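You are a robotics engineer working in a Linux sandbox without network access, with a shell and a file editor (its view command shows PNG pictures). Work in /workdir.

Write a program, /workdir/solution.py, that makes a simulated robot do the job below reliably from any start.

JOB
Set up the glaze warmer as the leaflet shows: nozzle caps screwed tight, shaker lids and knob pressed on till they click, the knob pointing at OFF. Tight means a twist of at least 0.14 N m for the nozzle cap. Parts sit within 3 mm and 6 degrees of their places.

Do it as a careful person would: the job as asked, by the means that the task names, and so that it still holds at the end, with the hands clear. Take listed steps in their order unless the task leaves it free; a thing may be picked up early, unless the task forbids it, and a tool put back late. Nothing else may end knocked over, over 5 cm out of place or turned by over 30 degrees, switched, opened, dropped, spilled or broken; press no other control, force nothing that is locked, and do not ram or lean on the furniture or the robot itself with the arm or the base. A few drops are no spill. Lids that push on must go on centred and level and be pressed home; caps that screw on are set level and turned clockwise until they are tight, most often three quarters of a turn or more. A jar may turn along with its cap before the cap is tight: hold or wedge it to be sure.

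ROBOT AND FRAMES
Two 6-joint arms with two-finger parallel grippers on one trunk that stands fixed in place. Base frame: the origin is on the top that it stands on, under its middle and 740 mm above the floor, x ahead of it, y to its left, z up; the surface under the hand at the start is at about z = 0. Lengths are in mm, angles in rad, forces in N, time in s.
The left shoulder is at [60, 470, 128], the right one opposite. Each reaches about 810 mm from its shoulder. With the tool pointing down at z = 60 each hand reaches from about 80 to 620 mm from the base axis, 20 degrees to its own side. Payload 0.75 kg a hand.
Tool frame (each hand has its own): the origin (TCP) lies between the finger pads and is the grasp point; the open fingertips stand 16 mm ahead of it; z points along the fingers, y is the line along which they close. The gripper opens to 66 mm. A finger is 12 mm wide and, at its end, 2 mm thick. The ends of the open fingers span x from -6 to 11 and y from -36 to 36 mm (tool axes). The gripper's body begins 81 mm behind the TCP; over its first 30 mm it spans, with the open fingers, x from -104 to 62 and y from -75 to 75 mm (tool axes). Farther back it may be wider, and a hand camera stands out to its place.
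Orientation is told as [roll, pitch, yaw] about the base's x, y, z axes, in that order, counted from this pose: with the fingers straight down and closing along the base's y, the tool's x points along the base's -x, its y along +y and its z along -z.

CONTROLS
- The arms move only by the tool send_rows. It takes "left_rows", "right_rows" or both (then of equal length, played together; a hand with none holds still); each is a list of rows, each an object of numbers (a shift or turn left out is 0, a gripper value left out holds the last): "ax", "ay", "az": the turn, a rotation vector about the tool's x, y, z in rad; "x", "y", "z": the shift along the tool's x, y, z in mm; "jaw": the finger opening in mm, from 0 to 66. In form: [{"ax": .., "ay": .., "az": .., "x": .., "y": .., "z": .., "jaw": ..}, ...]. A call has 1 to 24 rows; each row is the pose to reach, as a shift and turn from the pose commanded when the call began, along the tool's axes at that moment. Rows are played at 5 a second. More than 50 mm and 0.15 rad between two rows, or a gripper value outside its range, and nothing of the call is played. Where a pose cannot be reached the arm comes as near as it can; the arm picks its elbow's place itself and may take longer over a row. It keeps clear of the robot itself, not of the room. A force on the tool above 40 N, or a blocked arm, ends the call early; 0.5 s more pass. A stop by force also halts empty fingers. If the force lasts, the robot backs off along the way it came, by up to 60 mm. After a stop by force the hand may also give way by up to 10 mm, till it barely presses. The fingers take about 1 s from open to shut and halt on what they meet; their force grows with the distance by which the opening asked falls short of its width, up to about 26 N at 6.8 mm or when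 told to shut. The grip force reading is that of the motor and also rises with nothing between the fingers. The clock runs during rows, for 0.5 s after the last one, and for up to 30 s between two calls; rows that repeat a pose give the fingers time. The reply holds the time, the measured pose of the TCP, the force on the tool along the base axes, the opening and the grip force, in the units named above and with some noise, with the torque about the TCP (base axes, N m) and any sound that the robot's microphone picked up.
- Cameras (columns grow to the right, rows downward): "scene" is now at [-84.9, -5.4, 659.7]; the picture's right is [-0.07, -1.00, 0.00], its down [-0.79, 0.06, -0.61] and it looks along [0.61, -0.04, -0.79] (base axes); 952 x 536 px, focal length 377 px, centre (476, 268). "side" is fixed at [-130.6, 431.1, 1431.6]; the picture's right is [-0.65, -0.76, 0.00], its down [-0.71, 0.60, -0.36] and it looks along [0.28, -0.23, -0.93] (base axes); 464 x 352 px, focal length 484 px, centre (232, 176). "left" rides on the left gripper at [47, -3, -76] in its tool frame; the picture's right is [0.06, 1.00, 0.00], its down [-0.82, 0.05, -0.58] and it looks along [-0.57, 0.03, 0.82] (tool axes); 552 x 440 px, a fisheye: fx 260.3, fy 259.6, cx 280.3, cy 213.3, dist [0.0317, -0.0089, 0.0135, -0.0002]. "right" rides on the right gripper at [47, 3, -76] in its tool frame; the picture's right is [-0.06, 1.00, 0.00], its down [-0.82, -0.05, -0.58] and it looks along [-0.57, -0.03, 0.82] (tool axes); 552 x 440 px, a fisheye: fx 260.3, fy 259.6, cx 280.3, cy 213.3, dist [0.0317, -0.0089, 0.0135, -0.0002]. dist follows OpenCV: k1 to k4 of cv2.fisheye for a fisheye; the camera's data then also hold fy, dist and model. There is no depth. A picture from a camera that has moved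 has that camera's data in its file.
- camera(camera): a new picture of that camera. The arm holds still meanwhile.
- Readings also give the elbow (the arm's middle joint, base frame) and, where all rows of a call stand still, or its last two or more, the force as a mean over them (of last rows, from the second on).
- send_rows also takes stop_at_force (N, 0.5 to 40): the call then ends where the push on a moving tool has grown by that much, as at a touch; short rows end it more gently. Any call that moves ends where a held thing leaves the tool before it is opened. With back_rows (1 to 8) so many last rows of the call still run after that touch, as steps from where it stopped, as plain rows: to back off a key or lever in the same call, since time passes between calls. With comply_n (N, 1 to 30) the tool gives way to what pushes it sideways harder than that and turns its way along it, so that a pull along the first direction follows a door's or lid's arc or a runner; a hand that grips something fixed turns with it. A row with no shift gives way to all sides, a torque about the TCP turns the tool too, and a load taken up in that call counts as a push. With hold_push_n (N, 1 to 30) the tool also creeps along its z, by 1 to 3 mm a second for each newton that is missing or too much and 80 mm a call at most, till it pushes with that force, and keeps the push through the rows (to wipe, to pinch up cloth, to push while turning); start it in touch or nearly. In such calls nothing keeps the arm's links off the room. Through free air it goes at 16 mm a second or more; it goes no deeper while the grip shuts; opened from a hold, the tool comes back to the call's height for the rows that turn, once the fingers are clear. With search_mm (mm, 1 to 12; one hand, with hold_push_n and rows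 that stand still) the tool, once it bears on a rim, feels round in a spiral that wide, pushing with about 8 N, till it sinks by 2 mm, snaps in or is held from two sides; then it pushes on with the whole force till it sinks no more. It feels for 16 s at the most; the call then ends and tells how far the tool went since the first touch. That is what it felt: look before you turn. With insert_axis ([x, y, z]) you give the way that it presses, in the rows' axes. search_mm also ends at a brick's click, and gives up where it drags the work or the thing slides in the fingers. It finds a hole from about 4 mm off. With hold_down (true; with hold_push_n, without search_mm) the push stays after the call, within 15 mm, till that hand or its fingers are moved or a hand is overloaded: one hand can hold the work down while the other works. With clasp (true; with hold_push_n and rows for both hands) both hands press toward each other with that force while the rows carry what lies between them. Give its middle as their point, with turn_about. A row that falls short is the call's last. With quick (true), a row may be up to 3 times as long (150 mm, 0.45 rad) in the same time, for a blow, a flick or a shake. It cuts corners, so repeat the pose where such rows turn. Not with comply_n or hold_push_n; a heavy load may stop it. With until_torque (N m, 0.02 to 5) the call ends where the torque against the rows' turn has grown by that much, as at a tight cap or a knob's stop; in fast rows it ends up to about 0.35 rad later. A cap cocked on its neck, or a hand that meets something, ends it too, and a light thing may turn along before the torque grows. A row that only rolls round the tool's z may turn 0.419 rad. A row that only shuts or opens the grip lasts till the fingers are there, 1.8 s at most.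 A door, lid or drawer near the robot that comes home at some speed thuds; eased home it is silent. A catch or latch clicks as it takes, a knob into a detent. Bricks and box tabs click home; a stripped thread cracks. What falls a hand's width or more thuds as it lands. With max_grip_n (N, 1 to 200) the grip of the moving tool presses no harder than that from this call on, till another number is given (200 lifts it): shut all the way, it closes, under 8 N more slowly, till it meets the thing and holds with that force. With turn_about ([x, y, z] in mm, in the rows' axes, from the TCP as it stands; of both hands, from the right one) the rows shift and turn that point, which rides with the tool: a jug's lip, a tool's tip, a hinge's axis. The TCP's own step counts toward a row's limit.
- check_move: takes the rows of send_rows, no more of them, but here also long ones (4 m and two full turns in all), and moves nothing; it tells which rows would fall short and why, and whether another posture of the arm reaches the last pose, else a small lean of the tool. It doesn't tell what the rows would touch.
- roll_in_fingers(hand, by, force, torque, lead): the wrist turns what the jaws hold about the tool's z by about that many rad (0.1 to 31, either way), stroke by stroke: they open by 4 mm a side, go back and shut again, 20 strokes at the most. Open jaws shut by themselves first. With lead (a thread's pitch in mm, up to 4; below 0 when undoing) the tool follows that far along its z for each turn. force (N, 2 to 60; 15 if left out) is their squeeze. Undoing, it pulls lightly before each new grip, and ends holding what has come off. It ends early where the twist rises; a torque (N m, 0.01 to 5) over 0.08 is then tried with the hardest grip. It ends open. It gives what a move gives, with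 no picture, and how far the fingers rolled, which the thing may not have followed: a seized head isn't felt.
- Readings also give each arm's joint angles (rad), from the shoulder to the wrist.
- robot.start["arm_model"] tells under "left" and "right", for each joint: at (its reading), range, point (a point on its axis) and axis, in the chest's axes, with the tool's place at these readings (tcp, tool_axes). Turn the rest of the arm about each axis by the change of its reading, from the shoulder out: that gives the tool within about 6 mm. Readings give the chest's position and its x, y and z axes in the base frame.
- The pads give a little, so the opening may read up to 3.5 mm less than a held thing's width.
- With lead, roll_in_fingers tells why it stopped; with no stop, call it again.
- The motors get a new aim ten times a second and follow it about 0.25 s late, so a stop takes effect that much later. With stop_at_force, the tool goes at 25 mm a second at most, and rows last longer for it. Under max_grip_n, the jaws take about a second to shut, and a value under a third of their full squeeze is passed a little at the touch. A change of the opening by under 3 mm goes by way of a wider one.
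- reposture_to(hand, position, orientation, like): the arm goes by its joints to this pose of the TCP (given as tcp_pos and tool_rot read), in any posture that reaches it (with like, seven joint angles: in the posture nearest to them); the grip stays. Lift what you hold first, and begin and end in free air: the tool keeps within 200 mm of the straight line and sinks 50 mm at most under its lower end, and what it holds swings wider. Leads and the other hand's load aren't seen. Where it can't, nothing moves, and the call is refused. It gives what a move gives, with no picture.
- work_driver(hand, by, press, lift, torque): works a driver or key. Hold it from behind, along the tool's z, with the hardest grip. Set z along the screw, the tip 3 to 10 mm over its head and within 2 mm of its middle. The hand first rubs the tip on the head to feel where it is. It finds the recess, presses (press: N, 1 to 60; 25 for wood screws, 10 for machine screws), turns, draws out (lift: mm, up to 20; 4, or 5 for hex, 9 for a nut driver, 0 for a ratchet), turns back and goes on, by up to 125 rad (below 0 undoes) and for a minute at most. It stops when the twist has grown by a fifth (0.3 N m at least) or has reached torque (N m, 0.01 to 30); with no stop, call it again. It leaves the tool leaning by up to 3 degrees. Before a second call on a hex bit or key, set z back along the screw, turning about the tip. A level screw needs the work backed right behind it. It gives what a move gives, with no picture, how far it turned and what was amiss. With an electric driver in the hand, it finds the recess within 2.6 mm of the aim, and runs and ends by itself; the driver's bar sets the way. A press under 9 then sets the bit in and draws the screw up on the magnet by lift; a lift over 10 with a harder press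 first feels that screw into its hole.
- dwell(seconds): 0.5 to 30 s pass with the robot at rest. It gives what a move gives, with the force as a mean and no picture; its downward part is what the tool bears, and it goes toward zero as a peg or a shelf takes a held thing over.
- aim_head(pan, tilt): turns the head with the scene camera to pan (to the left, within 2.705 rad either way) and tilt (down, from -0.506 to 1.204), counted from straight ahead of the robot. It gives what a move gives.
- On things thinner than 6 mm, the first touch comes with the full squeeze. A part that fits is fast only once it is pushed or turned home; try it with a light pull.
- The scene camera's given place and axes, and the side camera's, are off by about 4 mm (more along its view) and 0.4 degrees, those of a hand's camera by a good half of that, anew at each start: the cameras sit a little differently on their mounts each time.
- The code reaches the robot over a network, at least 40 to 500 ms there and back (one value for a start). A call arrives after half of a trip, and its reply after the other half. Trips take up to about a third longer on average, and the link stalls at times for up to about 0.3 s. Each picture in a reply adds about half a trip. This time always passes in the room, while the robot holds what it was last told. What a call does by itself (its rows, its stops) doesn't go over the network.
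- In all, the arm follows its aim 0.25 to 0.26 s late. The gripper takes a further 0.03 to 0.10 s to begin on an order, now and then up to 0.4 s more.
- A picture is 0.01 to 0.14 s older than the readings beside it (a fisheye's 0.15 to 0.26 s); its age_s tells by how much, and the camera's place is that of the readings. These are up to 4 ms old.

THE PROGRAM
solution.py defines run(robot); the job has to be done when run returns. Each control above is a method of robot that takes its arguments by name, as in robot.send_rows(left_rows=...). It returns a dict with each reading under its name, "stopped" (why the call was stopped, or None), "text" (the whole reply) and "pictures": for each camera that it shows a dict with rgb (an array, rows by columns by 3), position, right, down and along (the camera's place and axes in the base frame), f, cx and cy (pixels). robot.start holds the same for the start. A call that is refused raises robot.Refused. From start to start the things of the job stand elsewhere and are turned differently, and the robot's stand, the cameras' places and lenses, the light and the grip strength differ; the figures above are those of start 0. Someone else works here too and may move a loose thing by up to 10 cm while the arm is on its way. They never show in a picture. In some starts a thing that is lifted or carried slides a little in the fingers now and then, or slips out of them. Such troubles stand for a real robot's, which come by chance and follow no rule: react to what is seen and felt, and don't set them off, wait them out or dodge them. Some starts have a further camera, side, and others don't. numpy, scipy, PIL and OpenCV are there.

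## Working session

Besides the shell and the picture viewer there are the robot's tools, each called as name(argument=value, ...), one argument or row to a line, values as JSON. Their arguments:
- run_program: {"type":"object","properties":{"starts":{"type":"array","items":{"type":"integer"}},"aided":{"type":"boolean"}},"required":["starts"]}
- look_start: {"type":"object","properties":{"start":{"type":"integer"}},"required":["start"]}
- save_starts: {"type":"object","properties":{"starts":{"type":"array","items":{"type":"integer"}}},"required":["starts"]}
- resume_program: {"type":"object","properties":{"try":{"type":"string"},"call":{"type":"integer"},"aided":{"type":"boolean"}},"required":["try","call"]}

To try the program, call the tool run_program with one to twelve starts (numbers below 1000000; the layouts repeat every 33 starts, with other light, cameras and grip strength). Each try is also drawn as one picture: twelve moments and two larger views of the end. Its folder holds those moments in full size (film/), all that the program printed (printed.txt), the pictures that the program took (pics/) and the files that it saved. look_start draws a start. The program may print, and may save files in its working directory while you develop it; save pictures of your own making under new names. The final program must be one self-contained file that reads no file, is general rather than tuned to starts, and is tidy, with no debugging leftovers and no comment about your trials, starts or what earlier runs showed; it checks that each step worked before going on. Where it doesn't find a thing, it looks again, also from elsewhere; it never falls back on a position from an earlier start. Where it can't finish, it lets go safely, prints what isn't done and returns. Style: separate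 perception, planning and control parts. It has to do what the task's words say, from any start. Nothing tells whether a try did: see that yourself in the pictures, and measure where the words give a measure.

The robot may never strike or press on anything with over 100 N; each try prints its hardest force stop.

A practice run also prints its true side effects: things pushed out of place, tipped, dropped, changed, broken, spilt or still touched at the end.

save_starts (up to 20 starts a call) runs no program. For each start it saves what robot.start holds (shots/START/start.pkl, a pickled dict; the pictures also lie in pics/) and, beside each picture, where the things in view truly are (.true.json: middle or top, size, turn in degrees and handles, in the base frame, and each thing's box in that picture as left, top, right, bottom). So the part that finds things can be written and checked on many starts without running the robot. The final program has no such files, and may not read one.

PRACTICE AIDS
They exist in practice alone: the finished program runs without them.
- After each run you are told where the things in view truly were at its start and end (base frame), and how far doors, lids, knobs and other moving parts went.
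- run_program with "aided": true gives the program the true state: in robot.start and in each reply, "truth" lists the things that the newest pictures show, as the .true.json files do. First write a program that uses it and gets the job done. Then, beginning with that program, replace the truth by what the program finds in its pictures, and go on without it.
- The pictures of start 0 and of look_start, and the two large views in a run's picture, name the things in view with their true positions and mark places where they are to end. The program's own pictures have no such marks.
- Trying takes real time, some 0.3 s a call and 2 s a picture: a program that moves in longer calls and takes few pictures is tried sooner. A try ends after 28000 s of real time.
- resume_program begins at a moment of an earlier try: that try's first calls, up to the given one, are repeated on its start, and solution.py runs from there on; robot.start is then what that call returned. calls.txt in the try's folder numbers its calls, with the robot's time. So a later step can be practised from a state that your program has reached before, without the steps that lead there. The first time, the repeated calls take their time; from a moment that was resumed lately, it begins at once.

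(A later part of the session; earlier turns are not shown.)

```bash
cd /workdir; cat src/f_eyes.py src/g_plan.py
```

```text
# ======================================================================================
# Perception: taking pictures and keeping the world up to date
# ======================================================================================

SEARCH_ORDER = [[INSERT], [PLATE], BOTTLES, SHAKERS, [LID, CAP], [KNOB], [THERMOMETER]]
STANDARDS = (0.6, 0.55, 0.47)


def blot(picture, points, margin):
    """Marks the convex shape round some points as unusable in a picture."""
    if (((points - picture.eye) @ picture.pose[:3, 2]) > 1).all() or picture.lens is not None:
        mask = np.zeros(picture.valid.shape, np.uint8)
        outline = cv2.convexHull(np.clip(picture.project(points), -3000, 3000).astype(np.int32))
        cv2.fillConvexPoly(mask, outline, 1)
        cv2.polylines(mask, [outline], True, 1, 2 * margin + 1)
        picture.valid &= mask == 0


def blot_arm(picture, hand, own):
    """Marks what an arm hides as unusable; `own` tells that the picture is from its own camera."""
    tool = picture.pose @ inverse(hand.mount) if own else hand.tool
    ahead = own or unit(tool[:3, 3] - picture.eye) @ picture.pose[:3, 2] > 0.2
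    for side, piece in itertools.product((-1, 1), FINGER_SOLIDS if ahead else ()):
        points = np.r_[piece.corners, piece.points]
        blot(picture, carry(tool, (points + Y * hand.gap / 2) * [1, side, 1]), 4 if own else 10)
    for box in GRIPPER_BOXES if ahead and not own else ():
        blot(picture, carry(tool, box_points(box, 200)), 10)
    mask = np.zeros(picture.valid.shape, np.uint8)
    mask[GRIPPER_ROW:] = own
    for middle, radius in zip(hand.link_balls(hand.joints)[:12 if own else None], hand.LINK_RADII):
        if unit(middle - picture.eye) @ picture.pose[:3, 2] > 0.3:
            outline = picture.project(middle + radius * unit(box_points((-1, 1) * 3, 1)))
            cv2.fillConvexPoly(mask, cv2.convexHull(np.clip(outline, -3000, 3000).astype(np.int32)), 1)
    picture.valid &= mask == 0


def calibrate_mount(hand, pictures):
    """Finds where a hand's camera truly sits from the dark outlines of the fingers.  `pictures` are
    pairs of a picture and the gap between the fingers."""
    shares = np.linspace(0, 1, 8)[:, None, None]
    lines = (FINGER_LINES[:, 0] + shares * (FINGER_LINES[:, 1] - FINGER_LINES[:, 0])).reshape(-1, 3)
    along = np.tile(unit(FINGER_LINES[:, 1] - FINGER_LINES[:, 0]), (len(shares), 1))
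    deviations = np.repeat([0.22 * DEG, 2.0], 3)

    def traced(error, shift=0.0):
        back = inverse(twisted(hand.told_mount, error * deviations))
        return np.array([[picture.project(carry(picture.pose @ back, (lines + shift * along + Y * gap / 2) * [1, side, 1]))
                          for side in (-1, 1)] for picture, gap in pictures])

    error = np.zeros(6)
    for reach in (18, 10, 5, 3):
        pixels = traced(error)
        outward = unit(traced(error, 0.1) - pixels)[..., ::-1] * [[[1, -1]], [[-1, 1]]]
        steps = np.arange(-reach, reach + 0.1, 0.25)
        grey = np.array([sample(picture.contrast[..., 0].copy(), rows.reshape(-1, len(steps), 2)) - 30 for (picture, _), rows
                         in zip(pictures, pixels[..., None, :] + steps[:, None] * outward[..., None, :])])
        rise = ((grey[..., 14:] - grey[..., 8:-6]) * (grey[..., :-14] < 70)).reshape(pixels.shape[:-1] + (-1,))
        edges = pixels + steps[11:-3][rise.argmax(-1)][..., None] * outward
        outward *= (rise.max(-1) > 15)[..., None]
        error = least_squares(lambda guess: np.r_[((traced(guess) - edges) * outward).sum(-1).ravel(), 0.7 * guess],
                              error, loss="soft_l1", f_scale=0.7, max_nfev=15).x
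    hand.mount = twisted(hand.told_mount, error * deviations)


class Eyes:
    """Takes pictures and keeps the world in step with them."""

    def __init__(self, robot, world):
        self.robot, self.world = robot, world

    def _take(self, camera):
        return Picture(self.robot.camera(camera=camera)["pictures"][camera])

    def _in_view(self, picture, things, share=0.3):
        return [thing for thing in things
                if picture.shows(picture.project(carry(thing.pose, thing.kind.outside))).mean() > share]

    def overview(self):
        """A picture from the head, aligned with the warmer; None if the warmer isn't found."""
        world, picture = self.world, self._take("scene")
        for hand in world.hands:
            blot_arm(picture, hand, own=False)
        if world.warmer.known:
            fit([(picture, world.warmer)], [picture], world.scenery(), (4, 2.5, 1.5, 1))
        elif not find_warmer(world, picture):
            return None
        return picture

    def look(self, hand, focus=(), calibrate=False):
        """A picture from a hand.  It corrects the hand's pose, its load's, and those of the `focus` things."""
        picture = self._take(hand.name)
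        hand.agree_with(picture.pose @ inverse(hand.told_mount))
        if calibrate:
            calibrate_mount(hand, [(picture, hand.gap)])
        picture.pose = hand.tool @ hand.mount
        for arm in self.world.hands:
            blot_arm(picture, arm, own=arm is hand)
        if hand.load:
            self._follow_load(hand, picture)
        for part in dict.fromkeys(self._follow_hand(hand, picture, list(focus))):
            if not part.seated:
                part.known = False
                self.search([picture], [part], part.centre, 130)
                #D note('   MISSED', part.kind.name, 'refound' if part.known else 'lost', part.centre)
        return picture

    def _follow_load(self, hand, picture):
        """Fits the load where it was in the fingers and where it may have slid, and keeps the better."""
        tool, load = hand.tool, hand.load
        load.pose = expected = tool @ hand.hold
        axes = block_diag(tool[:3, :3], tool[:3, :3])
        to_load, to_eye = (lever(point - carry(tool, PINCH)) @ axes for point in (expected[:3, 3], picture.eye))
        slid = best_twist(picture, [load], [], to_eye @ spread([3 * DEG, 10 * DEG, 3 * DEG], [4, 1, 5]) @ to_eye.T)
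        results = []
        for start in (expected, picture.pose @ inverse(twisted(picture.pose, slid)) @ expected):
            load.pose, load.doubt = start, to_load @ spread([2 * DEG, 3 * DEG, 1.5 * DEG], [2, 0.7, 2]) @ to_load.T
            fit([(picture, load)], [load], [], (4, 2.5, 1.5, 1))
            results.append((Contour(picture, load).support(1.5) - 0.03 * len(results), load.pose))
        load.support, load.pose = max(results, key=lambda result: result[0])
        #D note('   load', np.array([r[0] for r in results]), twist_between(hand.hold, inverse(tool) @ load.pose)/UN, 'sd', np.sqrt(np.diag(load.doubt))/UN)
        hand.hold = inverse(tool) @ load.pose
        for box in load.kind.bounds:
            points = np.vstack([solid.points for solid in load.solids])
            blot(picture, carry(load.pose, points[box_distance(points, box) < 0.5]), 3)

    def _follow_hand(self, hand, picture, focus):
        """Fits the camera to the warmer and the nearest parts; a part that isn't there is missed."""
        world, told, scenery = self.world, picture.pose, self.world.scenery()
        before = hand.drift.at(hand.joints), 2 * hand.drift.doubt(hand.joints) + spread(0.1 * DEG, 0.5)
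        arm = lever(picture.eye - hand.tool[:3, 3])
        doubt = arm @ before[1] @ arm.T
        marks = sorted(self._in_view(picture, world.standing(), 0.15),
                       key=lambda part: (part not in focus, length(part.centre - picture.eye)))[:7]
        priors = {part: (part.pose, part.doubt + (spread(0.1 * DEG, 0.12) if part.seated else spread([0, 0, DEG], [1, 1, 0])))
                  for part in marks}
        start = twisted(told, best_twist(picture, [world.warmer, *marks], scenery, doubt + spread(0, 1)))
        while True:
            picture.pose, picture.doubt = start, doubt
            fit([(picture, thing) for thing in (world.warmer, *marks)], [picture, *self._reset(marks, priors)],
                scenery, (3.5, 2, 1.3, 1), means={picture: told})
            for part in (world.warmer, *marks):
                part.support = self._support(picture, part, scenery)
            absent = [part for part in marks if part.support < 0.33]
            #D note('   look', hand.name[0], twist_between(told, picture.pose)/UN, 'sd', np.sqrt(np.diag(picture.doubt))/UN, ' '.join(f'{p.kind.name[:4]}{p.support:.2f}' for p in (world.warmer, *marks)))
            if not absent:
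                break
            marks = [part for part in marks if part not in self._reset(absent, priors)]
        back = np.linalg.inv(arm)
        after = twist_between(hand.chain.forward(hand.joints), picture.pose @ inverse(hand.mount)), back @ picture.doubt @ back.T
        if not world.warmer.support < 0.4:
            hand.drift.learn(hand.joints, before, after)
        return [part for part in self._in_view(picture, priors, 0.6) if part not in marks] \
            + [part for part in focus if part not in marks]

    @staticmethod
    def _reset(parts, priors):
        for part in parts:
            part.pose, part.doubt = priors[part]
        return parts

    @staticmethod
    def _support(picture, thing, scenery):
        """The share of a thing's contour that lies on edges; NaN if too little of it is in view."""
        contour = Contour(picture, thing, scenery)
        return contour.support(1.5) if contour.extent.sum() > (400 if thing.kind is WARMER else 60) else np.nan

    def search(self, pictures, parts, near=(0, 0, 0), within=np.inf):
        """Looks for missing parts in pictures: the large and plain ones first, and ever less strictly."""
        world = self.world
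        bodies = world.scenery() + [Body([TABLE_TOP], world.warmer.pose)]
        search = Search(world, [Evidence(picture, bodies) for picture in pictures])
        for standard, group in itertools.product(STANDARDS, SEARCH_ORDER):
            search.find([part for part in parts if part.kind in group], standard, near, within)
        return search


# ======================================================================================
# Planning: clearance, grips, stop-overs and routes
# ======================================================================================

class Cloud:
    """Points on a moving shape, in clusters so that far ones can be skipped."""

    def __init__(self, points, count):
        seeds = farthest_apart(points, count)
        groups = [points[cdist(points, seeds).argmin(1) == k] for k in range(len(seeds))]
        self.points = np.array([np.resize(group, (max(map(len, groups)), 3)) for group in groups], np.float32)
        self.middles = (self.points.min(1) + self.points.max(1)) / 2
        self.radii = length(self.points - self.middles[:, None]).max(1)


@functools.cache
def finger_cloud(gap):
    tip, root = FINGER_SOLIDS
    points = np.r_[tip.corners, tip.points[tip.points[:, 2] > -36], farthest_apart(root.points, 30)] + Y * gap / 2
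    return Cloud(np.r_[points, points * [1, -1, 1]], 12)


@functools.cache
def load_cloud(kind):
    return Cloud(kind.outside, 6)


GRIPPER_CLOUD = Cloud(np.vstack([box_points(box, 17) for box in GRIPPER_BOXES]), 24)
FAR = 25.0


class Room:
    """Tells how far one arm and its load keep from everything else, up to FAR."""

    def __init__(self, world, hand, without=()):
        self.hand, other = hand, world.other(hand)
        self.obstacles = [(world.warmer.pose, box) for box in ROOM_BOUNDS]
        self.obstacles += [(thing.pose, box) for thing in (world.warmer, world.leaflet, *world.standing())
                           if thing not in without for box in thing.kind.bounds]
        self.obstacles += [(other.tool, (*box, 0)) for box in (*GRIPPER_BOXES, (-28, 28, -58, 58, -82, 16))]
        self.obstacles += [(pose(position=middle), (-radius, radius) * 3 + (radius,))
                           for middle, radius in zip(other.link_balls(other.joints)[8:], other.LINK_RADII[8:])]
        posts = sorted(ROBOT_POSTS, key=lambda post: post[1] * hand.chain.shoulder[1])
        self.obstacles += [(np.eye(4), (x - r, x + r, y - r, y + r, 0, top, r)) for x, y, r, top in posts]
        self.own_foot = sum(post[1] * hand.chain.shoulder[1] > 0 for post in posts)

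    def gaps(self, cloud, poses):
        """The distance of a cloud from each obstacle (columns) for each pose (rows)."""
        result = np.full((len(poses), len(self.obstacles)), FAR)
        middles = carry(poses, cloud.middles)
        for column, (frame, box) in enumerate(self.obstacles):
            back = inverse(frame)
            rows, groups = np.nonzero(box_distance(carry(back, middles), box) < cloud.radii + FAR)
            if len(rows):
                points = carry((back @ poses[rows]).astype(np.float32), cloud.points[groups])
                np.minimum.at(result[:, column], rows, box_distance(points, np.float32(box)).min(1))
        return result

    def body_gap(self, tools, joints):
        """The least distance of the gripper's body and of the arm, for each pose."""
        balls = self.hand.link_balls(joints)
        links = [(box_distance(carry(inverse(frame), balls), box) - self.hand.LINK_RADII).min(1)
                 for frame, box in self.obstacles[:-self.own_foot]]
        return np.minimum(np.min(links, axis=0), self.gaps(GRIPPER_CLOUD, tools).min(1))

    def least_gap(self, joints, opening):
        """The least distance of the whole arm and its load, for each posture."""
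        hand, tools = self.hand, self.hand.tool_at(joints)
        least = np.minimum(self.body_gap(tools, joints), self.gaps(finger_cloud(round(opening)), tools).min(1))
        return np.minimum(least, self.gaps(load_cloud(hand.load.kind), tools @ hand.hold).min(1)) if hand.load else least


def within_reach(hand, tool, pivot=PINCH):
    """Joint angles for a tool pose; where it is out of reach, the tool leans outward about `pivot`."""
    point = carry(tool, pivot)
    sideways = unit(cross(point - hand.chain.shoulder, Z))
    leans = turn(np.outer(np.linspace(0, 1, 40) ** 1.6 * 1.2, sideways))
    joints = hand.joints_for(pose(leans, point - leans @ point) @ tool)
    if abs(joints[0, 5]) > 2.5:
        joints[:, 5] = joints[0, 5] + wrapped(joints[:, 5] - joints[0, 5])
    slack = hand.chain.slack(joints * [1, 1, 1, 1, 1, 0])
    return np.clip(joints[np.minimum(slack, 0).argmax()], hand.chain.LOW, hand.chain.HIGH)


def straight(hand, start, end, pivot=PINCH):
    """Postures that take the tool from one pose to another, with `pivot` on a straight line."""
    start, end = (tool @ pose(position=pivot) for tool in (start, end))
    twist = twist_between(start, end)
    count = int(max(length(twist[3:]) / 12, length(twist[:3]) / 0.15)) + 1
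    path = np.array([within_reach(hand, twisted(start, twist * k / count) @ pose(position=-pivot), pivot)
                     for k in range(count + 1)])
    path[:, 5] = np.clip(np.unwrap(path[:, 5]), hand.chain.LOW[5], hand.chain.HIGH[5])
    return path


def finely(path, step=0.04):
    return np.vstack([path[:1]] + [np.linspace(a, b, int(abs((b - a) * [1, 1, 1, 0.6, 0.6, 0.3]).max() / step) + 2)[1:]
                                   for a, b in zip(path, path[1:])])


def route(world, hand, goal, opening):
    """A path of postures to the goal that keeps as low as is safe, and by how much it lacks clearance."""
    room, ends = Room(world, hand), np.array([hand.joints, goal])
    tools, best = hand.tool_at(ends), (None, np.inf)
    at_ends = room.least_gap(ends, opening)
    rises = [straight(hand, tool, shifted(tool, Z * max(340 - tool[2, 3], 1))) for tool in tools]
    for rise, end in zip(rises, ends):
        rise[:, 5] = np.clip(rise[:, 5] - rise[0, 5] + end[5], hand.chain.LOW[5], hand.chain.HIGH[5])
        rise[0] = end
    for tucked, height in itertools.product((False, True), range(int(tools[:, 2, 3].min()), 370, 30)):
        up, down = (rise[:1 + max(int((height - tool[2, 3]) / 12), 0)] for rise, tool in zip(rises, tools))
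        detour = [np.r_[q[0], TUCKED, (up[-1, 5] + down[-1, 5]) / 2] for q in (up[-1], down[-1]) if tucked]
        path = finely(np.array([*up, *detour, *down[::-1]]))
        places = hand.chain.forward(path)[:, :3, 3]
        wanted = np.min([gap - 3 + 0.3 * np.maximum(length(places - place) - 10, 0)
                         for gap, place in zip(at_ends, places[[0, -1]])], axis=0)
        lack = (np.minimum(wanted, 20) - room.least_gap(path, opening)).max()
        if lack < best[1] - 1:
            best = path, lack
        if best[1] <= 0:
            break
    return best


TUCKED = [-0.75, 1.9, 0, 1.75]


@dataclass(eq=False)
class Stop:
    """A pose at which a part is taken or left.  It is let go in the pose `arrival` if that differs,
    and comes straight down over the last `depth`."""
    pose: np.ndarray
    arrival: np.ndarray = None
    depth: float = 6.0
    cost: float = 0.0
    strictness: float = 1.0


@dataclass(eq=False)
class Transfer:
    """One hand takes a part with the tool at `grip` in the part's frame and leaves it at `stop` with
    the tool at `release`."""
    hand: Hand
    grip: np.ndarray
    width: float
    stop: Stop
    release: np.ndarray
    cost: float


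class Planner:
    """Finds the cheapest way of getting a part to its seat, if need be by setting it down on the way
    to stand it up or to pass it to the other hand."""
    STOP_COST = 9.0

    def __init__(self, world, part):
        self.world, self.part, self.kind = world, part, part.kind
        self.rooms = [Room(world, hand, without=[part]) for hand in world.hands]
        self.grips = self.kind.spins[:, None] @ np.array([grip.pose for grip in self.kind.grips])
        self.widths = np.array([grip.width for grip in self.kind.grips])

    def grip_costs(self, room, stops, taking):
        """The cost of each grip at each stop, indexed by stop, spin and grip."""
        hand = room.hand
        places = np.array([stop.pose if taking or stop.arrival is None else stop.arrival for stop in stops])
        tools = places[:, None, None] @ self.grips
        costs = np.full(tools.shape[:3], np.inf)
        index = np.array(np.nonzero((tools[..., 2, 2] < -0.45) & (abs(tools[..., 2, 1]) < 0.55)))
        index = index[:, hand.chain.slack(hand.chain.solve(tools[tuple(index)])) > -0.4]
        tools = tools[tuple(index)]
        if not len(tools):
            return costs
        depth, strictness = np.array([(stop.depth, stop.strictness) for stop in stops])[index[0]].T
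        joints, above = hand.joints_for(tools, 1), hand.joints_for(shifted(tools, np.outer(depth + 4, Z)), 1)
        slack = np.minimum(hand.chain.slack(joints), hand.chain.slack(above))
        keep = (slack > 0.02) & (abs(joints[:, 5]) < 2.7)
        index, tools, joints, slack, strictness = index[:, keep], tools[keep], joints[keep], slack[keep], strictness[keep]
        lean, camera_low = np.arccos(-tools[:, 2, 2].clip(-1, 1)), np.maximum(-tools[:, 2, 0], 0)
        total = strictness * ((lean / 0.6) ** 2 + camera_low ** 2) + (tools[:, 2, 1] / 0.25) ** 2 \
            + 4 * np.maximum(1 - slack / 0.35, 0) ** 2 + 0.05 * joints[:, 5] ** 2 + 0.3 * joints[:, 3] ** 2
        total += crowding(room.body_gap(tools, joints) - 2, 14)
        for width in np.unique(self.widths):
            same = np.flatnonzero((self.widths[index[2]] == width) & np.isfinite(total))
            total[same] += crowding(room.gaps(finger_cloud(round(width + 9)), tools[same]), 8).sum(1)
        costs[tuple(index)] = total
        return costs + [grip.cost / 2 for grip in self.kind.grips]

    def spots(self, count):
        """Level places with room all round, spread over the table, with a cost for each."""
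        places = lattice(np.arange(110, 520, 20), np.arange(-520, 521, 20), [0])
        rim = (self.kind.radius * 0.6 + 14) * about(2, np.arange(8) * np.pi / 4)[:, 0]
        ground = self.world.ground(places[:, None] + rim)
        places[:, 2] = ground[:, 0]
        places = places[(np.ptp(ground, axis=1) == 0) & (ground[:, 0] <= BOARD_TOP)]
        free = np.min([box_distance(carry(inverse(frame), places * [1, 1, 0] + 15 * Z), box)
                       for frame, box in self.rooms[0].obstacles if frame is not self.world.warmer.pose or box[5] > BOARD_TOP], axis=0)
        free -= self.kind.radius * 0.6
        spots = []
        while len(spots) < count and free.max() > 22:
            best = (np.minimum(free, 60) - 0.04 * abs(places[:, 1])).argmax()
            spots.append((places[best], 3 * max(1 - free[best] / 60, 0)))
            free[length(places - places[best]) < 75] = -1e3
        return spots

    def stopovers(self, thorough):
        """Poses in which the part can be set down on the way: upright, and if `thorough` also lying."""
        kind, stops = self.kind, []
        for place, cost in self.spots(14):
            for rest in kind.rests[:2 if thorough and not kind.squat else 1]:
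                turns = 8 if rest[2, 2] < 0.99 else max(12 // kind.folds, 1)
                for rotation in about(2, np.arange(turns) * np.pi / (4 if rest[2, 2] < 0.99 else 6)) @ rest:
                    stops.append(Stop(self.world.lowered(kind, pose(rotation, place - rotation @ kind.centre)), cost=cost))
            if thorough and kind.squat:
                for upright, axis in itertools.product(stops[-turns::2], about(2, np.arange(6) * np.pi / 3)[:, 0]):
                    arrival = self.world.lowered(kind, turned_about(upright.pose, axis * 28 * DEG, place))
                    stops.append(Stop(upright.pose, arrival, cost=cost + 2))
        return stops

    def transfer(self, goal):
        """The first transfer of the best sequence, or None if there is none."""
        best = None
        for depth in range(3):
            if best is None or best.cost > depth * self.STOP_COST + 3:
                stops = self.stopovers(thorough=depth > 1) if depth else []
                best = self._cheapest([Stop(squared(self.part)), *stops, goal]) or best
        return best

    def _cheapest(self, stops):
        taking = np.array([self.grip_costs(room, stops[:-1], True) for room in self.rooms])
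        leaving = np.array([self.grip_costs(room, stops[1:], False) for room in self.rooms])
        legs = taking.min(2)[:, :, None] + leaving.min(2)[:, None]
        tolls = np.array([stop.cost + self.STOP_COST for stop in stops[1:-1]] + [0])
        onward = np.r_[np.full(len(stops) - 2, np.inf), 0]
        for _ in range(2):
            onward[:-1] = (legs.min((0, 3)) + tolls + onward).min(1)[1:]
        totals = legs[:, 0] + (tolls + onward)[:, None]
        if not np.isfinite(totals.min()):
            return None
        side, target, grip = np.unravel_index(totals.argmin(), totals.shape)
        stop = stops[target + 1]
        taken = stops[0].pose @ self.grips[taking[side, 0, :, grip].argmin(), grip]
        left = (stop.pose if stop.arrival is None else stop.arrival) @ self.grips[leaving[side, target, :, grip].argmin(), grip]
        return Transfer(self.world.hands[side], inverse(self.part.pose) @ taken, self.widths[grip], stop, left, totals.min())


def crowding(gaps, comfortable):
    return np.where(gaps > 0.3, 4 * np.maximum(1 - gaps / comfortable, 0) ** 2, np.inf)


def squared(part):
    """A part's pose; a round one is spun about its axis till its y axis is level."""
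    return part.pose @ pose(about(2, heading(-part.pose[2]))) if part.kind.folds == ROUND else part.pose


def nearest_spin(kind, place, like):
    """Among the poses that leave a thing just as `place` does, the one nearest to `like`."""
    relative = place[:3, :3].T @ like[:3, :3]
    spin = np.arctan2(relative[1, 0] - relative[0, 1], relative[0, 0] + relative[1, 1])
    return place @ pose(about(2, spin if kind.folds == ROUND else spin - wrapped(spin, 2 * np.pi / kind.folds)))
```

```bash
cd /workdir; cat src/h_control.py src/i_job.py; cat dev/hook.py dev/exp005.py dev/view.py dev/lib.py dev/make.py
```

```text
# ======================================================================================
# Control: moving an arm
# ======================================================================================

class Setback(Exception):
    """Something didn't go as planned; the step is taken up again from what can be seen."""


class Friction:
    """How far each joint's command has to lead for the joint to move: a sag, plus or minus a dead
    zone.  A small Kalman filter per joint follows both."""
    WIDTHS = np.array([3, 20, 10, 5, 7, 6]) * 1e-3

    def __init__(self):
        self.state = np.c_[np.zeros(6), self.WIDTHS]
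        self.covariance = (0.3 * self.WIDTHS[:, None, None]) ** 2 * np.eye(2)

    def lead(self, directions):
        return self.state[:, 0] + directions * self.state[:, 1]

    def forget(self, share):
        self.covariance += share * (0.25 * self.WIDTHS[:, None, None]) ** 2 * np.diag([0.4, 1])

    def observe(self, joint, direction, lead):
        row = np.array([1, direction])
        gain = self.covariance[joint] @ row / (row @ self.covariance[joint] @ row + 0.0006 ** 2)
        self.state[joint] += gain * np.clip(lead - row @ self.state[joint], -self.WIDTHS[joint], self.WIDTHS[joint])
        self.state[joint, 1] = np.clip(self.state[joint, 1], 0, 2 * self.WIDTHS[joint])
        self.covariance[joint] -= np.outer(gain, row @ self.covariance[joint])


class Arm:
    """Drives one hand along paths of joint angles, making up for the friction of its joints."""

    def __init__(self, drives, hand):
        self.drives, self.hand, self.chain = drives, hand, hand.chain
        self.friction = Friction()
        self.command = hand.joints.copy()

    def _paced(self, path, speed):
        """Postures along a path, one for each row: gently away, at `speed` mm a row, and gently in."""
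        path = finely(np.vstack([self.hand.joints, path]), 0.01)
        tools = self.chain.forward(path)
        twists = np.array([twist_between(a, b) for a, b in zip(tools, tools[1:])])
        steps = np.maximum(length(twists[:, 3:]), 310 * length(twists[:, :3])) + 1e-6
        covered = np.cumsum(steps) - steps / 2
        times = np.r_[0, np.cumsum(steps / np.minimum(speed, 6 + 0.8 * np.minimum(covered, steps.sum() - covered)))]
        rows = np.linspace(0, times[-1], int(np.ceil(times[-1])) + 1)
        return np.array([np.interp(rows, times, angles) for angles in path.T]).T

    def leading(self, postures):
        """The commands under which the joints pass through these postures, starting from the first."""
        commands, command, last = [], self.command, postures[0]
        for posture in postures[1:]:
            moving = abs(posture - last) > 0.0005
            command = np.where(moving, posture + self.friction.lead(np.sign(posture - last)), command)
            last = np.where(moving, posture, last)
            commands.append(command)
        return commands

    def send(self, commands, jaw=None, **options):
        """Plays joint commands as rows, with further rows between those that lie too far apart."""
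        origin = last = self.chain.forward(self.command)
        rows = []
        for command in np.clip(commands, self.chain.LOW - 0.03, self.chain.HIGH + 0.02):
            step = twist_between(last, self.chain.forward(command))
            count = int(max(length(step[3:]) / 48.5, length(step[:3]) / 0.146)) + 1
            rows += list(np.linspace(rows[-1] if rows else self.command, command, count + 1)[1:])
            last = self.chain.forward(command)
        for batch in np.array_split(np.array(rows), -(-len(rows) // 24)):
            moves = inverse(origin) @ self.chain.forward(batch)
            values = [np.r_[move[:3, 3], turn_vector(move[:3, :3]), [jaw] if jaw is not None else []] for move in moves]
            self.command, origin = batch[-1], self.chain.forward(batch[-1])
            named = [dict(zip(("x", "y", "z", "ax", "ay", "az", "jaw"), row.tolist())) for row in values]
            reply = self.drives.call("send_rows", **{f"{self.hand.name}_rows": named}, **options)
            if reply["stopped"]:
                break
        return reply

    def move(self, path, speed=44, jaw=None, free=True):
        """Follows a path of postures.  In `free` air the friction is learnt from how the joints end."""
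        start, postures = self.hand.joints, self._paced(path, speed)
        commands = self.leading(postures)
        reply = self.send(commands + commands[-1:], jaw)
        if reply["stopped"]:
            raise Setback(reply["stopped"])
        self.friction.forget(0.02 + min(2 * length((postures[-1] - start)[1:5]), 1))
        for joint in range(6) if free else ():
            moved = np.flatnonzero(abs(postures[-1, joint] - postures[:, joint]) > 0.0005)
            if len(moved) and (abs(self.hand.joints - start)[joint] > 0.002 or np.ptp(postures[:, joint]) > 0.05):
                direction = np.sign(postures[-1, joint] - postures[moved[-1], joint])
                leg = np.flatnonzero(np.diff(postures[:, joint]) * direction < -0.0005)
                turning_point = postures[leg[-1] + 1 if len(leg) else 0, joint]
                if not len(leg) or abs(postures[-1, joint] - turning_point) > 0.6 * Friction.WIDTHS[joint]:
                    self.friction.observe(joint, direction, (self.command - self.hand.joints)[joint])
        #D note('  mv', self.hand.name[0], len(postures), 'dq', (postures[-1]-start)*1e3, 'miss', (self.hand.joints-postures[-1])*1e3, 'lead', (self.command-self.hand.joints)*1e3)
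        return reply

    def settle(self, tool, pivot, tolerance, turn_tolerance=0.8 * DEG, tries=4):
        """Brings the point `pivot` of the tool to its place in small steps, mostly with the wrist,
        whose joints stick least."""
        hand, wanted = self.hand, self.hand.tool_at(within_reach(self.hand, tool, pivot)) @ pose(position=pivot)
        weights = 1 / np.r_[[turn_tolerance] * 3, np.broadcast_to(tolerance, 3)]
        for _ in range(tries):
            here = hand.tool @ pose(position=pivot)
            miss = twist_between(here, wanted) * weights
            if abs(miss).max() < 1:
                return
            rows = self.chain.jacobian(hand.joints, here[:3, 3]) * weights[:, None]
            stuck = np.sign(self.command - hand.joints - self.friction.state[:, 0])
            choices = []
            for used in itertools.product((1, 0), repeat=6):
                step = np.linalg.solve((rows * used).T @ (rows * used) + np.eye(6) / 0.05 ** 2, (rows * used).T @ miss)
                slop = np.multiply(used, 0.0004 + 0.06 * Friction.WIDTHS * (step * stuck < 0))
                choices.append((np.sum((rows @ step - miss) ** 2) + np.sum((rows * slop) ** 2), step))
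            step = min(choices, key=lambda choice: choice[0])[1]
            if abs(step).max() < 0.0006:
                return
            self.move([hand.joints + step])

    def grip(self, gap, **options):
        reply = self.send([self.command] * 2, gap, **options)
        self.friction.forget(0.5)
        return reply


class Drives:
    """Passes calls on to the robot and keeps the hands' readings up to date."""

    def __init__(self, robot, world):
        self.robot, self.world = robot, world
        self.arms = {hand: Arm(self, hand) for hand in world.hands}

    def call(self, name, **arguments):
        reply = getattr(self.robot, name)(**arguments)
        for hand, arm in self.arms.items():
            hand.read(reply)
            if reply["stopped"]:
                arm.command = hand.joints.copy()
        return reply


# ======================================================================================
# The job
# ======================================================================================

PARKED = np.array([0.0, -0.45, 1.55, 0.0, 1.75, 0.0])


@dataclass(eq=False)
class Seat:
    """Where a part belongs: at `offset` in its host's frame, which it enters `depth` higher up."""
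    label: str
    kind: Kind
    host: Thing
    offset: np.ndarray
    depth: float
    part: Thing = None

    @property
    def pose(self):
        entry = self.host.pose @ shifted(self.offset, self.depth * Z)
        return pose(about(2, heading(entry[:3, 0])), entry[:3, 3] - self.depth * Z)

    def miss(self, place):
        """The twist that takes a part from this pose into the seat."""
        return twist_between(place, nearest_spin(self.kind, self.pose, place))


def seats_of(world):
    """The seats in the leaflet's order."""
    part = {thing.kind: thing for thing in world.parts}
    warmer, plate = world.warmer, part[PLATE]
    return [
        Seat("water insert", INSERT, warmer, pose(about(2, -np.pi / 2), (42, 0, 34)), 56),
        Seat("well plate", PLATE, part[INSERT], pose(position=(0, 0, 55)), 8),
        Seat("thermometer", THERMOMETER, plate, pose(position=(89, 0, -39)), 42),
        *[Seat(kind.name, kind, plate, pose(position=(x, 0, -52)), 55) for kind, x in zip(BOTTLES, (-75, -15, 45))],
        *[Seat(f"cap of the {kind.name}", CAP, part[kind], pose(position=(0, 0, 106)), 12) for kind in BOTTLES],
        *[Seat(kind.name, kind, warmer, pose(position=(-53, y, DECK_TOP)), 11.5) for kind, y in zip(SHAKERS, (98, 38, -22))],
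        *[Seat(f"lid of the {kind.name}", LID, part[kind], pose(position=(0, 0, 52)), 8) for kind in SHAKERS],
        Seat("heat knob", KNOB, warmer, pose(about(2, np.pi), (-44, -92, 45)), 10)]


class Job:
    def __init__(self, robot):
        self.world = World(robot.start)
        self.eyes, self.drives = Eyes(robot, self.world), Drives(robot, self.world)
        self.seats = seats_of(self.world)

    # ---- getting about

    def travel(self, hand, joints, jaw=None):
        path, lack = route(self.world, hand, joints, max(hand.gap, jaw or 0))
        #D note(' route', hand.name, 'lack %.1f' % lack, 'top %.0f' % hand.chain.forward(path)[:, 2, 3].max())
        self.drives.arms[hand].move(path, jaw=jaw)

    def slide(self, hand, tool, **options):
        return self.drives.arms[hand].move(straight(hand, hand.tool, tool)[1:], **options)

    def park(self, hand):
        if abs(hand.joints - PARKED).max() > 0.1:
            self.travel(hand, PARKED, FULL_GAP)

    def viewpoint(self, hand, target, distance, lean=0.3):
        """The posture in which a hand's camera has the target well above the fingertips."""
        rotation = about(2, heading(target - hand.chain.shoulder)) @ about(1, -lean) @ DOWN
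        sight = hand.mount[:3, 3] + distance * unit([-0.2, 0, 1])
        return within_reach(hand, pose(rotation, target - rotation @ sight), sight)

    def survey(self):
        world = self.world
        for hand, arm in self.drives.arms.items():
            arm.move([np.r_[hand.joints[0], PARKED[1:5], hand.joints[5]], PARKED], jaw=FULL_GAP)
        self.drives.call("aim_head", pan=0.0, tilt=1.02)
        pictures = [self.eyes.overview()]
        for hand in world.hands:
            side = -hand.chain.sense
            targets = [carry(world.warmer.pose, point) for point in ((-60, 140 * side, 0), (140, 170 * side, 0), (170, 400 * side, 0))]
            for target in targets + [np.array([210, 380 * side, 0])]:
                self.drives.arms[hand].move([self.viewpoint(hand, target, 330)])
                pictures.append(self.eyes.look(hand, calibrate=target is targets[0]))
            self.drives.arms[hand].move([PARKED])
        self.eyes.search(pictures, world.parts)
        #D for p in world.parts: note('found', p.kind.name, p.known, p.centre, '%.0f' % (tilt_of(p.pose)/DEG))

    # ---- taking and leaving parts

    def take(self, part, transfer):
        hand, arm, planned = transfer.hand, self.drives.arms[transfer.hand], part.pose
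        room = Room(self.world, hand, without=[part])
        openings = [min(transfer.width + extra, FULL_GAP) for extra in (22, 16, 12, 9)]
        opening = min(openings, key=lambda gap: crowding(np.maximum(room.gaps(
            finger_cloud(round(gap)), (planned @ transfer.grip)[None]), 0.5), 8).sum() - 0.1 * gap)
        self.park(self.world.other(hand))
        self.travel(hand, within_reach(hand, planned @ transfer.grip @ pose(position=(0, 0, -65))), opening)
        for short in (6, 0):
            self.eyes.look(hand, [part])
            change = twist_between(planned, nearest_spin(part.kind, part.pose, planned))
            if not part.known or length(change[:3]) > 20 * DEG or length(change[3:]) > 15:
                raise Setback(f"the {part.kind.name} is no longer where it was")
            part.pose = twisted(planned, change)
            self.slide(hand, part.pose @ transfer.grip @ pose(position=(0, 0, -short)), speed=20)
        arm.settle(part.pose @ transfer.grip, PINCH, 1.0, 1.5 * DEG, tries=2)
        #D note(' close', twist_between(np.eye(4), inverse(hand.tool) @ part.pose @ transfer.grip)/UN)
        arm.grip(0)
        #D note(' gap', hand.gap, transfer.width)
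        if abs(hand.gap + 1.5 - transfer.width) > 4:
            raise Setback(f"the fingers missed the {part.kind.name}")
        hand.load, hand.hold, part.seated = part, inverse(transfer.grip), False
        self.slide(hand, shifted(hand.tool, 18 * Z), speed=15)
        self.watch_load(hand)

    def watch_load(self, hand, focus=()):
        self.eyes.look(hand, focus)
        if hand.load.support < 0.3:
            raise Setback(f"the {hand.load.kind.name} is no longer in the fingers")

    def bring(self, transfer, height):
        """Carries the load to some height above where it is to be left, and returns that pose."""
        hand, stop = transfer.hand, transfer.stop
        place = nearest_spin(hand.load.kind, stop.pose if stop.arrival is None else stop.arrival, transfer.release @ hand.hold)
        self.travel(hand, within_reach(hand, shifted(place, height * Z) @ inverse(hand.hold), hand.hold[:3, 3]))
        return place

    def let_go(self, hand, place):
        """Opens the fingers, draws them back, and expects the load at `place`."""
        part = hand.load
        self.drives.arms[hand].grip(min(hand.gap + 11, FULL_GAP))
        hand.load, part.pose = None, place
        self.slide(hand, hand.tool @ pose(position=(0, 0, -55)), speed=20)

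    def set_down(self, transfer):
        hand, part = transfer.hand, transfer.hand.load
        place = self.bring(transfer, 15)
        self.watch_load(hand)
        self.slide(hand, shifted(place, -1.5 * Z) @ inverse(hand.hold), speed=8, free=False)
        self.let_go(hand, self.world.nearest_rest(part.kind, hand.tool @ hand.hold))
        part.doubt = spread([0.1 * DEG, 0.1 * DEG, 3 * DEG], [3, 3, 0.15])
        self.eyes.look(hand, [part])

    def aim(self, hand, seat, like, height, offset):
        """Holds the load still `height` above the seat, shifted by `offset`, by what the camera sees."""
        for attempt in range(5):
            self.watch_load(hand, [seat.host] if seat.host.seated else [])
            target = shifted(nearest_spin(seat.kind, seat.pose, like), offset + height * Z)
            miss = twist_between(hand.tool @ hand.hold, target)
            #D note(' aim', miss/UN)
            if length(miss[3:5]) < 0.45 and abs(miss[5]) < 1.5 and length(miss[:3]) * seat.kind.radius < 0.8:
                return
            tool = target @ inverse(hand.hold)
            if length(miss[3:]) > 4:
                self.slide(hand, tool, speed=10)
            self.drives.arms[hand].settle(tool, hand.hold[:3, 3], [0.3, 0.3, 1.0], 0.45 / seat.kind.radius)

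    def mount(self, seat, transfer):
        hand, part = transfer.hand, transfer.hand.load
        like = self.bring(transfer, seat.depth + (38 if seat.kind is PLATE else 18))
        for attempt in range(7):
            self.aim(hand, seat, like, seat.depth + 3, about(2, 2.4 * attempt)[0] * 0.6 * np.sqrt(attempt))
            target = shifted(hand.tool, -9 * Z)
            self.slide(hand, target, speed=4, free=False)
            #D note(' peck', twist_between(target, hand.tool)/UN, 'miss', seat.miss(hand.tool @ hand.hold)/UN)
            #D self.watch_load(hand); note(' seen', seat.miss(hand.tool @ hand.hold)/UN)
            if hand.tool[2, 3] - target[2, 3] < 3 or seat.kind.squat:
                break
            self.slide(hand, shifted(target, 9 * Z), speed=8, free=False)
        else:
            raise Setback(f"the {part.kind.name} doesn't go in")
        self.slide(hand, shifted(hand.tool, (seat.miss(hand.tool @ hand.hold)[5] - 2) * Z), speed=8, free=False)
        #D self.watch_load(hand); note(' down', seat.miss(hand.tool @ hand.hold)/UN)
        #D experiment(self, hand, seat)
        self.let_go(hand, seat.pose)
        part.seated, part.doubt = True, spread(1.5 * DEG, 1.5)
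        self.eyes.look(hand, [part])
        #D note(' SEATED', seat.label, seat.miss(part.pose)/UN)
        seat.part = part

    def fill(self, seat):
        while seat.part is None:
            parts = [part for part in self.world.parts if part.kind is seat.kind and not part.seated]
            if not any(part.known for part in parts):
                for hand in self.world.hands:
                    self.park(hand)
                self.eyes.search([self.eyes.overview()], parts)
            part = max(parts, key=lambda part: (part.known, part.centre[1]))
            if not part.known:
                raise Setback(f"the {part.kind.name} isn't to be seen")
            goal = Stop(seat.pose, depth=seat.depth, strictness=30 if seat.kind is CAP else 1 if seat.kind is THERMOMETER else 4)
            transfer = Planner(self.world, part).transfer(goal)
            if transfer is None:
                raise Setback(f"no way to bring the {part.kind.name}")
            #D note('PLAN', seat.label, transfer.hand.name, 'final' if transfer.stop is goal else transfer.stop.pose[:3, 3], 'cost %.1f' % transfer.cost, 'lean %.0f %.0f' % (180-tilt_of(part.pose @ transfer.grip)/DEG, 180-tilt_of(transfer.release)/DEG), part.centre)
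            self.take(part, transfer)
            if transfer.stop is goal:
                self.mount(seat, transfer)
            else:
                self.set_down(transfer)

    def recover(self):
        for hand in self.world.hands:
            if hand.load:
                hand.load.known = False
                self.let_go(hand, hand.tool @ hand.hold)

    def run(self):
        self.survey()
        for seat in self.seats:
            #D if not wanted(seat): continue
            for _ in range(3):
                try:
                    self.fill(seat)
                    break
                except Setback as setback:
                    print(setback)
                    self.recover()
        for hand in self.world.hands:
            self.park(hand)


def run(robot):
    Job(robot).run()

# ---------------- development hook
import pickle,time,traceback,builtins,os
cv2.setNumThreads(1)
np.set_printoptions(precision=1,suppress=True,linewidth=250,floatmode='fixed')
UN=np.r_[DEG,DEG,DEG,1,1,1]
class DEV: log=[]; snaps=[]; clock=0; t0=time.time(); out=None; truth={}; start=None; n=0; npic=0; wait=0; job=None
def note(*a):
    if DEV.out: builtins.print(f'{DEV.n} {DEV.clock:.0f}',*a,file=DEV.out,flush=True)
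def print(*a): note('PRINT',*a); builtins.print(*a)
class Proxy:
    def __init__(s,r): s.r=r; s.start=r.start; s.Refused=r.Refused
    def __getattr__(s,n):
        def f(**k):
            t=time.time(); r=getattr(s.r,n)(**k); DEV.wait+=time.time()-t; DEV.n+=1; DEV.clock=r.get('clock',DEV.clock); DEV.npic+=bool(r['pictures'])
            DEV.log.append((n,k,{**r,'pictures':{c:{a:b for a,b in d.items() if a!='rgb'} for c,d in r['pictures'].items()}})); DEV.last=r
            extra=[l for l in r['text'].split('\n') if l and not l.startswith(('clock','left_','right_','chest','head pan','taken','left joints allow','right joints allow','stops so far'))]
            if extra: note('TEXT',n,' | '.join(extra))
            return r
        return f
def true_of(part):
    W=DEV.job.world; c=[t for t in DEV.last.get('truth',[]) if t['name'].split()[-1]==part.kind.name.split()[-1]]
    if not c or DEV.origin is None: return ''
    me=carry(inverse(W.warmer.pose),part.centre); t=min(c,key=lambda t:length(me+DEV.origin-t['centre']))
    return f"{part.kind.name} true {np.subtract(t['centre'],DEV.origin)} tilt {t['tilt']} yaw {t['yaw']} est-true {me+DEV.origin-t['centre']} tilt {tilt_of(part.pose)/DEG:.1f}"
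_look=Eyes.look
def look(s,hand,focus=(),**k):
    p=_look(s,hand,focus,**k); W=s.world
    if hand.load: hand.load.pose=hand.tool@hand.hold
    for x in ([hand.load] if hand.load else focus): note('   pic',DEV.npic,true_of(x))
    DEV.snaps.append(dict(n=DEV.n,npic=DEV.npic,cam=hand.name,pose=p.pose,doubt=p.doubt,joints=hand.joints,gap=hand.gap,mount=hand.mount,warmer=W.warmer.pose,leaflet=W.leaflet.pose,load=W.parts.index(hand.load) if hand.load else None,focus=[W.parts.index(x) for x in focus],parts=[(x.pose,x.known,x.seated) for x in W.parts]))
    return p
Eyes.look=look
def run(robot):
    DEV.out=open('notes.txt','w'); DEV.start=STARTS.get(tuple(robot.start['left_tcp_pos']))
    pl=[t['centre'] for t in robot.start.get('truth',[]) if t['name']=='well plate']; DEV.origin=np.array([pl[0][0]-45,pl[0][1]-285,0]) if pl else None
    DEV.log.append(('start',{},{**robot.start,'pictures':{c:{a:b for a,b in d.items() if a!='rgb'} for c,d in robot.start['pictures'].items()}}))
    try: DEV.job=Job(Proxy(robot)); DEV.job.run()
    except Exception: print(traceback.format_exc()[-900:])
    finally:
        pickle.dump((DEV.log,DEV.snaps),open('log.pkl','wb')); print(f'real {time.time()-DEV.t0:.0f} waiting {DEV.wait:.0f} calls {DEV.n} pics {DEV.npic} clock {DEV.clock}')
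def wanted(seat):
    back=seat.kind in (INSERT,PLATE,THERMOMETER) or 'pandan' in seat.label
    return back if DEV.start in (8,13) else seat.kind in (*SHAKERS[1:],KNOB) or seat.label in('lid of the yellow shaker','lid of the blue shaker')
def experiment(job,hand,seat):
    arm=job.drives.arms[hand]; h=hand.name
    def st(tag,r): note(' EXP',tag,'miss',seat.miss(hand.tool@hand.hold)/UN,'F',r[h+'_force'],'T',r[h+'_torque'],'lead',(arm.command-hand.joints)*1e3,'gap',hand.gap,r[h+'_gripper_force'])
    if seat.kind in (LID,KNOB):
        J=hand.chain.jacobian(hand.joints); d=np.linalg.solve(J,np.r_[0,0,0,0,0,-1.])
        for i in range(6):
            r=arm.send([arm.command+4*d]*2); st('press%d'%i,r)
            if 'click' in r['text'] or r['stopped']: break
        job.watch_load(hand); st('after',r)
        arm.send([hand.joints+arm.friction.state[:,0]]*2)
    if seat.kind is CAP:
        for i in range(3):
            r=job.drives.call('roll_in_fingers',hand=h,by=7,force=20,torque=0.2,lead=3); st('roll',r); job.watch_load(hand) if 0 else None
            if r['stopped'] or 'tight' in r['text'] or 'twist' in r['text']: break
_sv=Job.survey
def survey(s):
    _sv(s)
    for hand,arm in s.drives.arms.items():
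        T=hand.chain.forward(arm.command); q=hand.joints; c=DEV.clock
        try:
            s.drives.call('reposture_to',hand=hand.name,position=T[:3,3].tolist(),orientation=Rotation.from_matrix(T[:3,:3]@DOWN).as_euler('xyz').tolist(),like=np.insert(arm.command,2,0).tolist())
            note('REPOSTURE',DEV.clock-c,(hand.joints-q)*1e3,(arm.command-hand.joints)*1e3)
        except Exception as e: note('REPOSTURE',e)
Job.survey=survey
"""python3 dev/view.py run call[,call..] [crop x0,y0,x1,y1] [scale] [raw]"""
import sys; sys.path.insert(0,'/workdir/dev')
from lib import *
import functools
@functools.cache
def load_run(run):
    d,=glob.glob(f'/workdir/runs/{run.split("_")[0]}_start{run.split("_")[1]}'); log,sn=pickle.load(open(d+'/log.pkl','rb'))
    files=sorted(f for f in glob.glob(d+'/pics/*.png') if '/000_' not in f)
    return d,log,{s['n']:s for s in sn},files
def snap(run,n):
    d,log,sn,files=load_run(run); s=sn[n]; data=dict(log[n][2]['pictures'][s['cam']]); data['rgb']=cv2.imread(files[s['npic']-1])[...,::-1].copy()
    p=Picture(data); p.pose=s['pose']; p.doubt=s['doubt']
    kinds=(INSERT, PLATE, *BOTTLES, *SHAKERS, KNOB, THERMOMETER, *[CAP, LID] * 3)
    parts=[Thing(k,q[0]) for k,q in zip(kinds,s['parts'])]
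    for t,q in zip(parts,s['parts']): t.known,t.seated=q[1:3]
    return p,s,parts,Thing(WARMER,s['warmer'])
if __name__=='__main__':
    a=sys.argv; crop=[int(x) for x in a[3].split(',')] if len(a)>3 and a[3]!='-' else [0,0,552,440]; sc=float(a[4]) if len(a)>4 else 1; mode=a[5] if len(a)>5 else 'd'
    ims=[]
    for n in a[2].split(','):
        run=a[1]
        if ':' in n: run,n=n.split(':')
        p,s,parts,w=snap(run,int(n))
        for m in mode:
            im=draw(p,[w]+[t for t in parts if t.known] if m=='d' else [],sc); im=im[int(crop[1]*sc):int(crop[3]*sc),int(crop[0]*sc):int(crop[2]*sc)].copy(); cv2.putText(im,n,(4,16),0,.55,(0,255,255),2); ims.append(im)
    k=max(1,min(len(ims),1700//ims[0].shape[1])); ims+=[ims[0]*0]*(-len(ims)%k)
    cv2.imwrite('/workdir/v/a.png',np.vstack([np.hstack(ims[i:i+k]) for i in range(0,len(ims),k)]))
import pickle,time,glob,sys
sys.path.insert(0,'/workdir/dev')
from mont import mont
for _f in sorted(glob.glob('/workdir/src/*.py')): exec(compile(open(_f).read(),_f,'exec'))
np.set_printoptions(precision=2,suppress=True,linewidth=200)
def tool_pose(r,h):
    a=r[h+'_tool_rot']; return pose(turn(Z*a[2])@turn(Y*a[1])@turn(X*a[0])@DOWN,r[h+'_tcp_pos'])
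def draw(pic,bodies,s=2,col=(255,0,255)):
    im=cv2.resize(pic.rgb[...,::-1],None,fx=s,fy=s,interpolation=cv2.INTER_CUBIC)
    for b in bodies:
        c=Contour(pic,b,bodies,2000)
        if len(c):
            for u in c.trace()[0]: cv2.circle(im,tuple(np.rint((u+.5)*s*16-8).astype(int)),8,col,-1,cv2.LINE_AA,4)
    cs,_=cv2.findContours(cv2.resize(pic.valid.astype('u1'),im.shape[1::-1],interpolation=0),cv2.RETR_LIST,cv2.CHAIN_APPROX_NONE); cv2.drawContours(im,cs,-1,(255,128,0),1)
    return im
NAMES={'water insert':INSERT,'well plate':PLATE,'dial thermometer':THERMOMETER,'nozzle cap':CAP,'shaker lid':LID,'heat knob':KNOB,**{k.name.replace(' ',' glaze '):k for k in BOTTLES},**{k.name.replace(' ',' sugar '):k for k in SHAKERS}}
def versus(part,truth):
    c=[t for t in truth if NAMES.get(t['name']) is part.kind]
    if not c: return None
    t=min(c,key=lambda t:length(part.centre-t['centre']))
    yaw=wrapped(heading(part.pose[:3,0])/DEG-t['yaw']+90*(part.kind is KNOB),360/part.kind.folds) if part.kind.folds<9 and t['tilt']<20 else 0
    return np.r_[part.centre-t['centre'],tilt_of(part.pose)/DEG-t['tilt'],yaw],t
import glob,re,sys,pickle,json,os
s=''.join(open(f).read() for f in sorted(glob.glob('/workdir/src/*.py')))
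if sys.argv[1:]:
    if not os.path.exists('/workdir/dev/starts.txt'): open('/workdir/dev/starts.txt','w').write(repr({tuple(pickle.load(open(f'/workdir/shots/{k}/start.pkl','rb'))['left_tcp_pos']):k for k in range(40)}))
    s=s.replace('#D ','')+'\nSTARTS='+open('/workdir/dev/starts.txt').read()+open('/workdir/dev/hook.py').read()+open('/workdir/dev/exp.py').read()
else: s=re.sub(r'(?m)^ *#D .*\n','',s)
open('/workdir/solution.py','w').write(s); compile(s,'solution.py','exec'); print(len(s.split('\n')),'lines')
```

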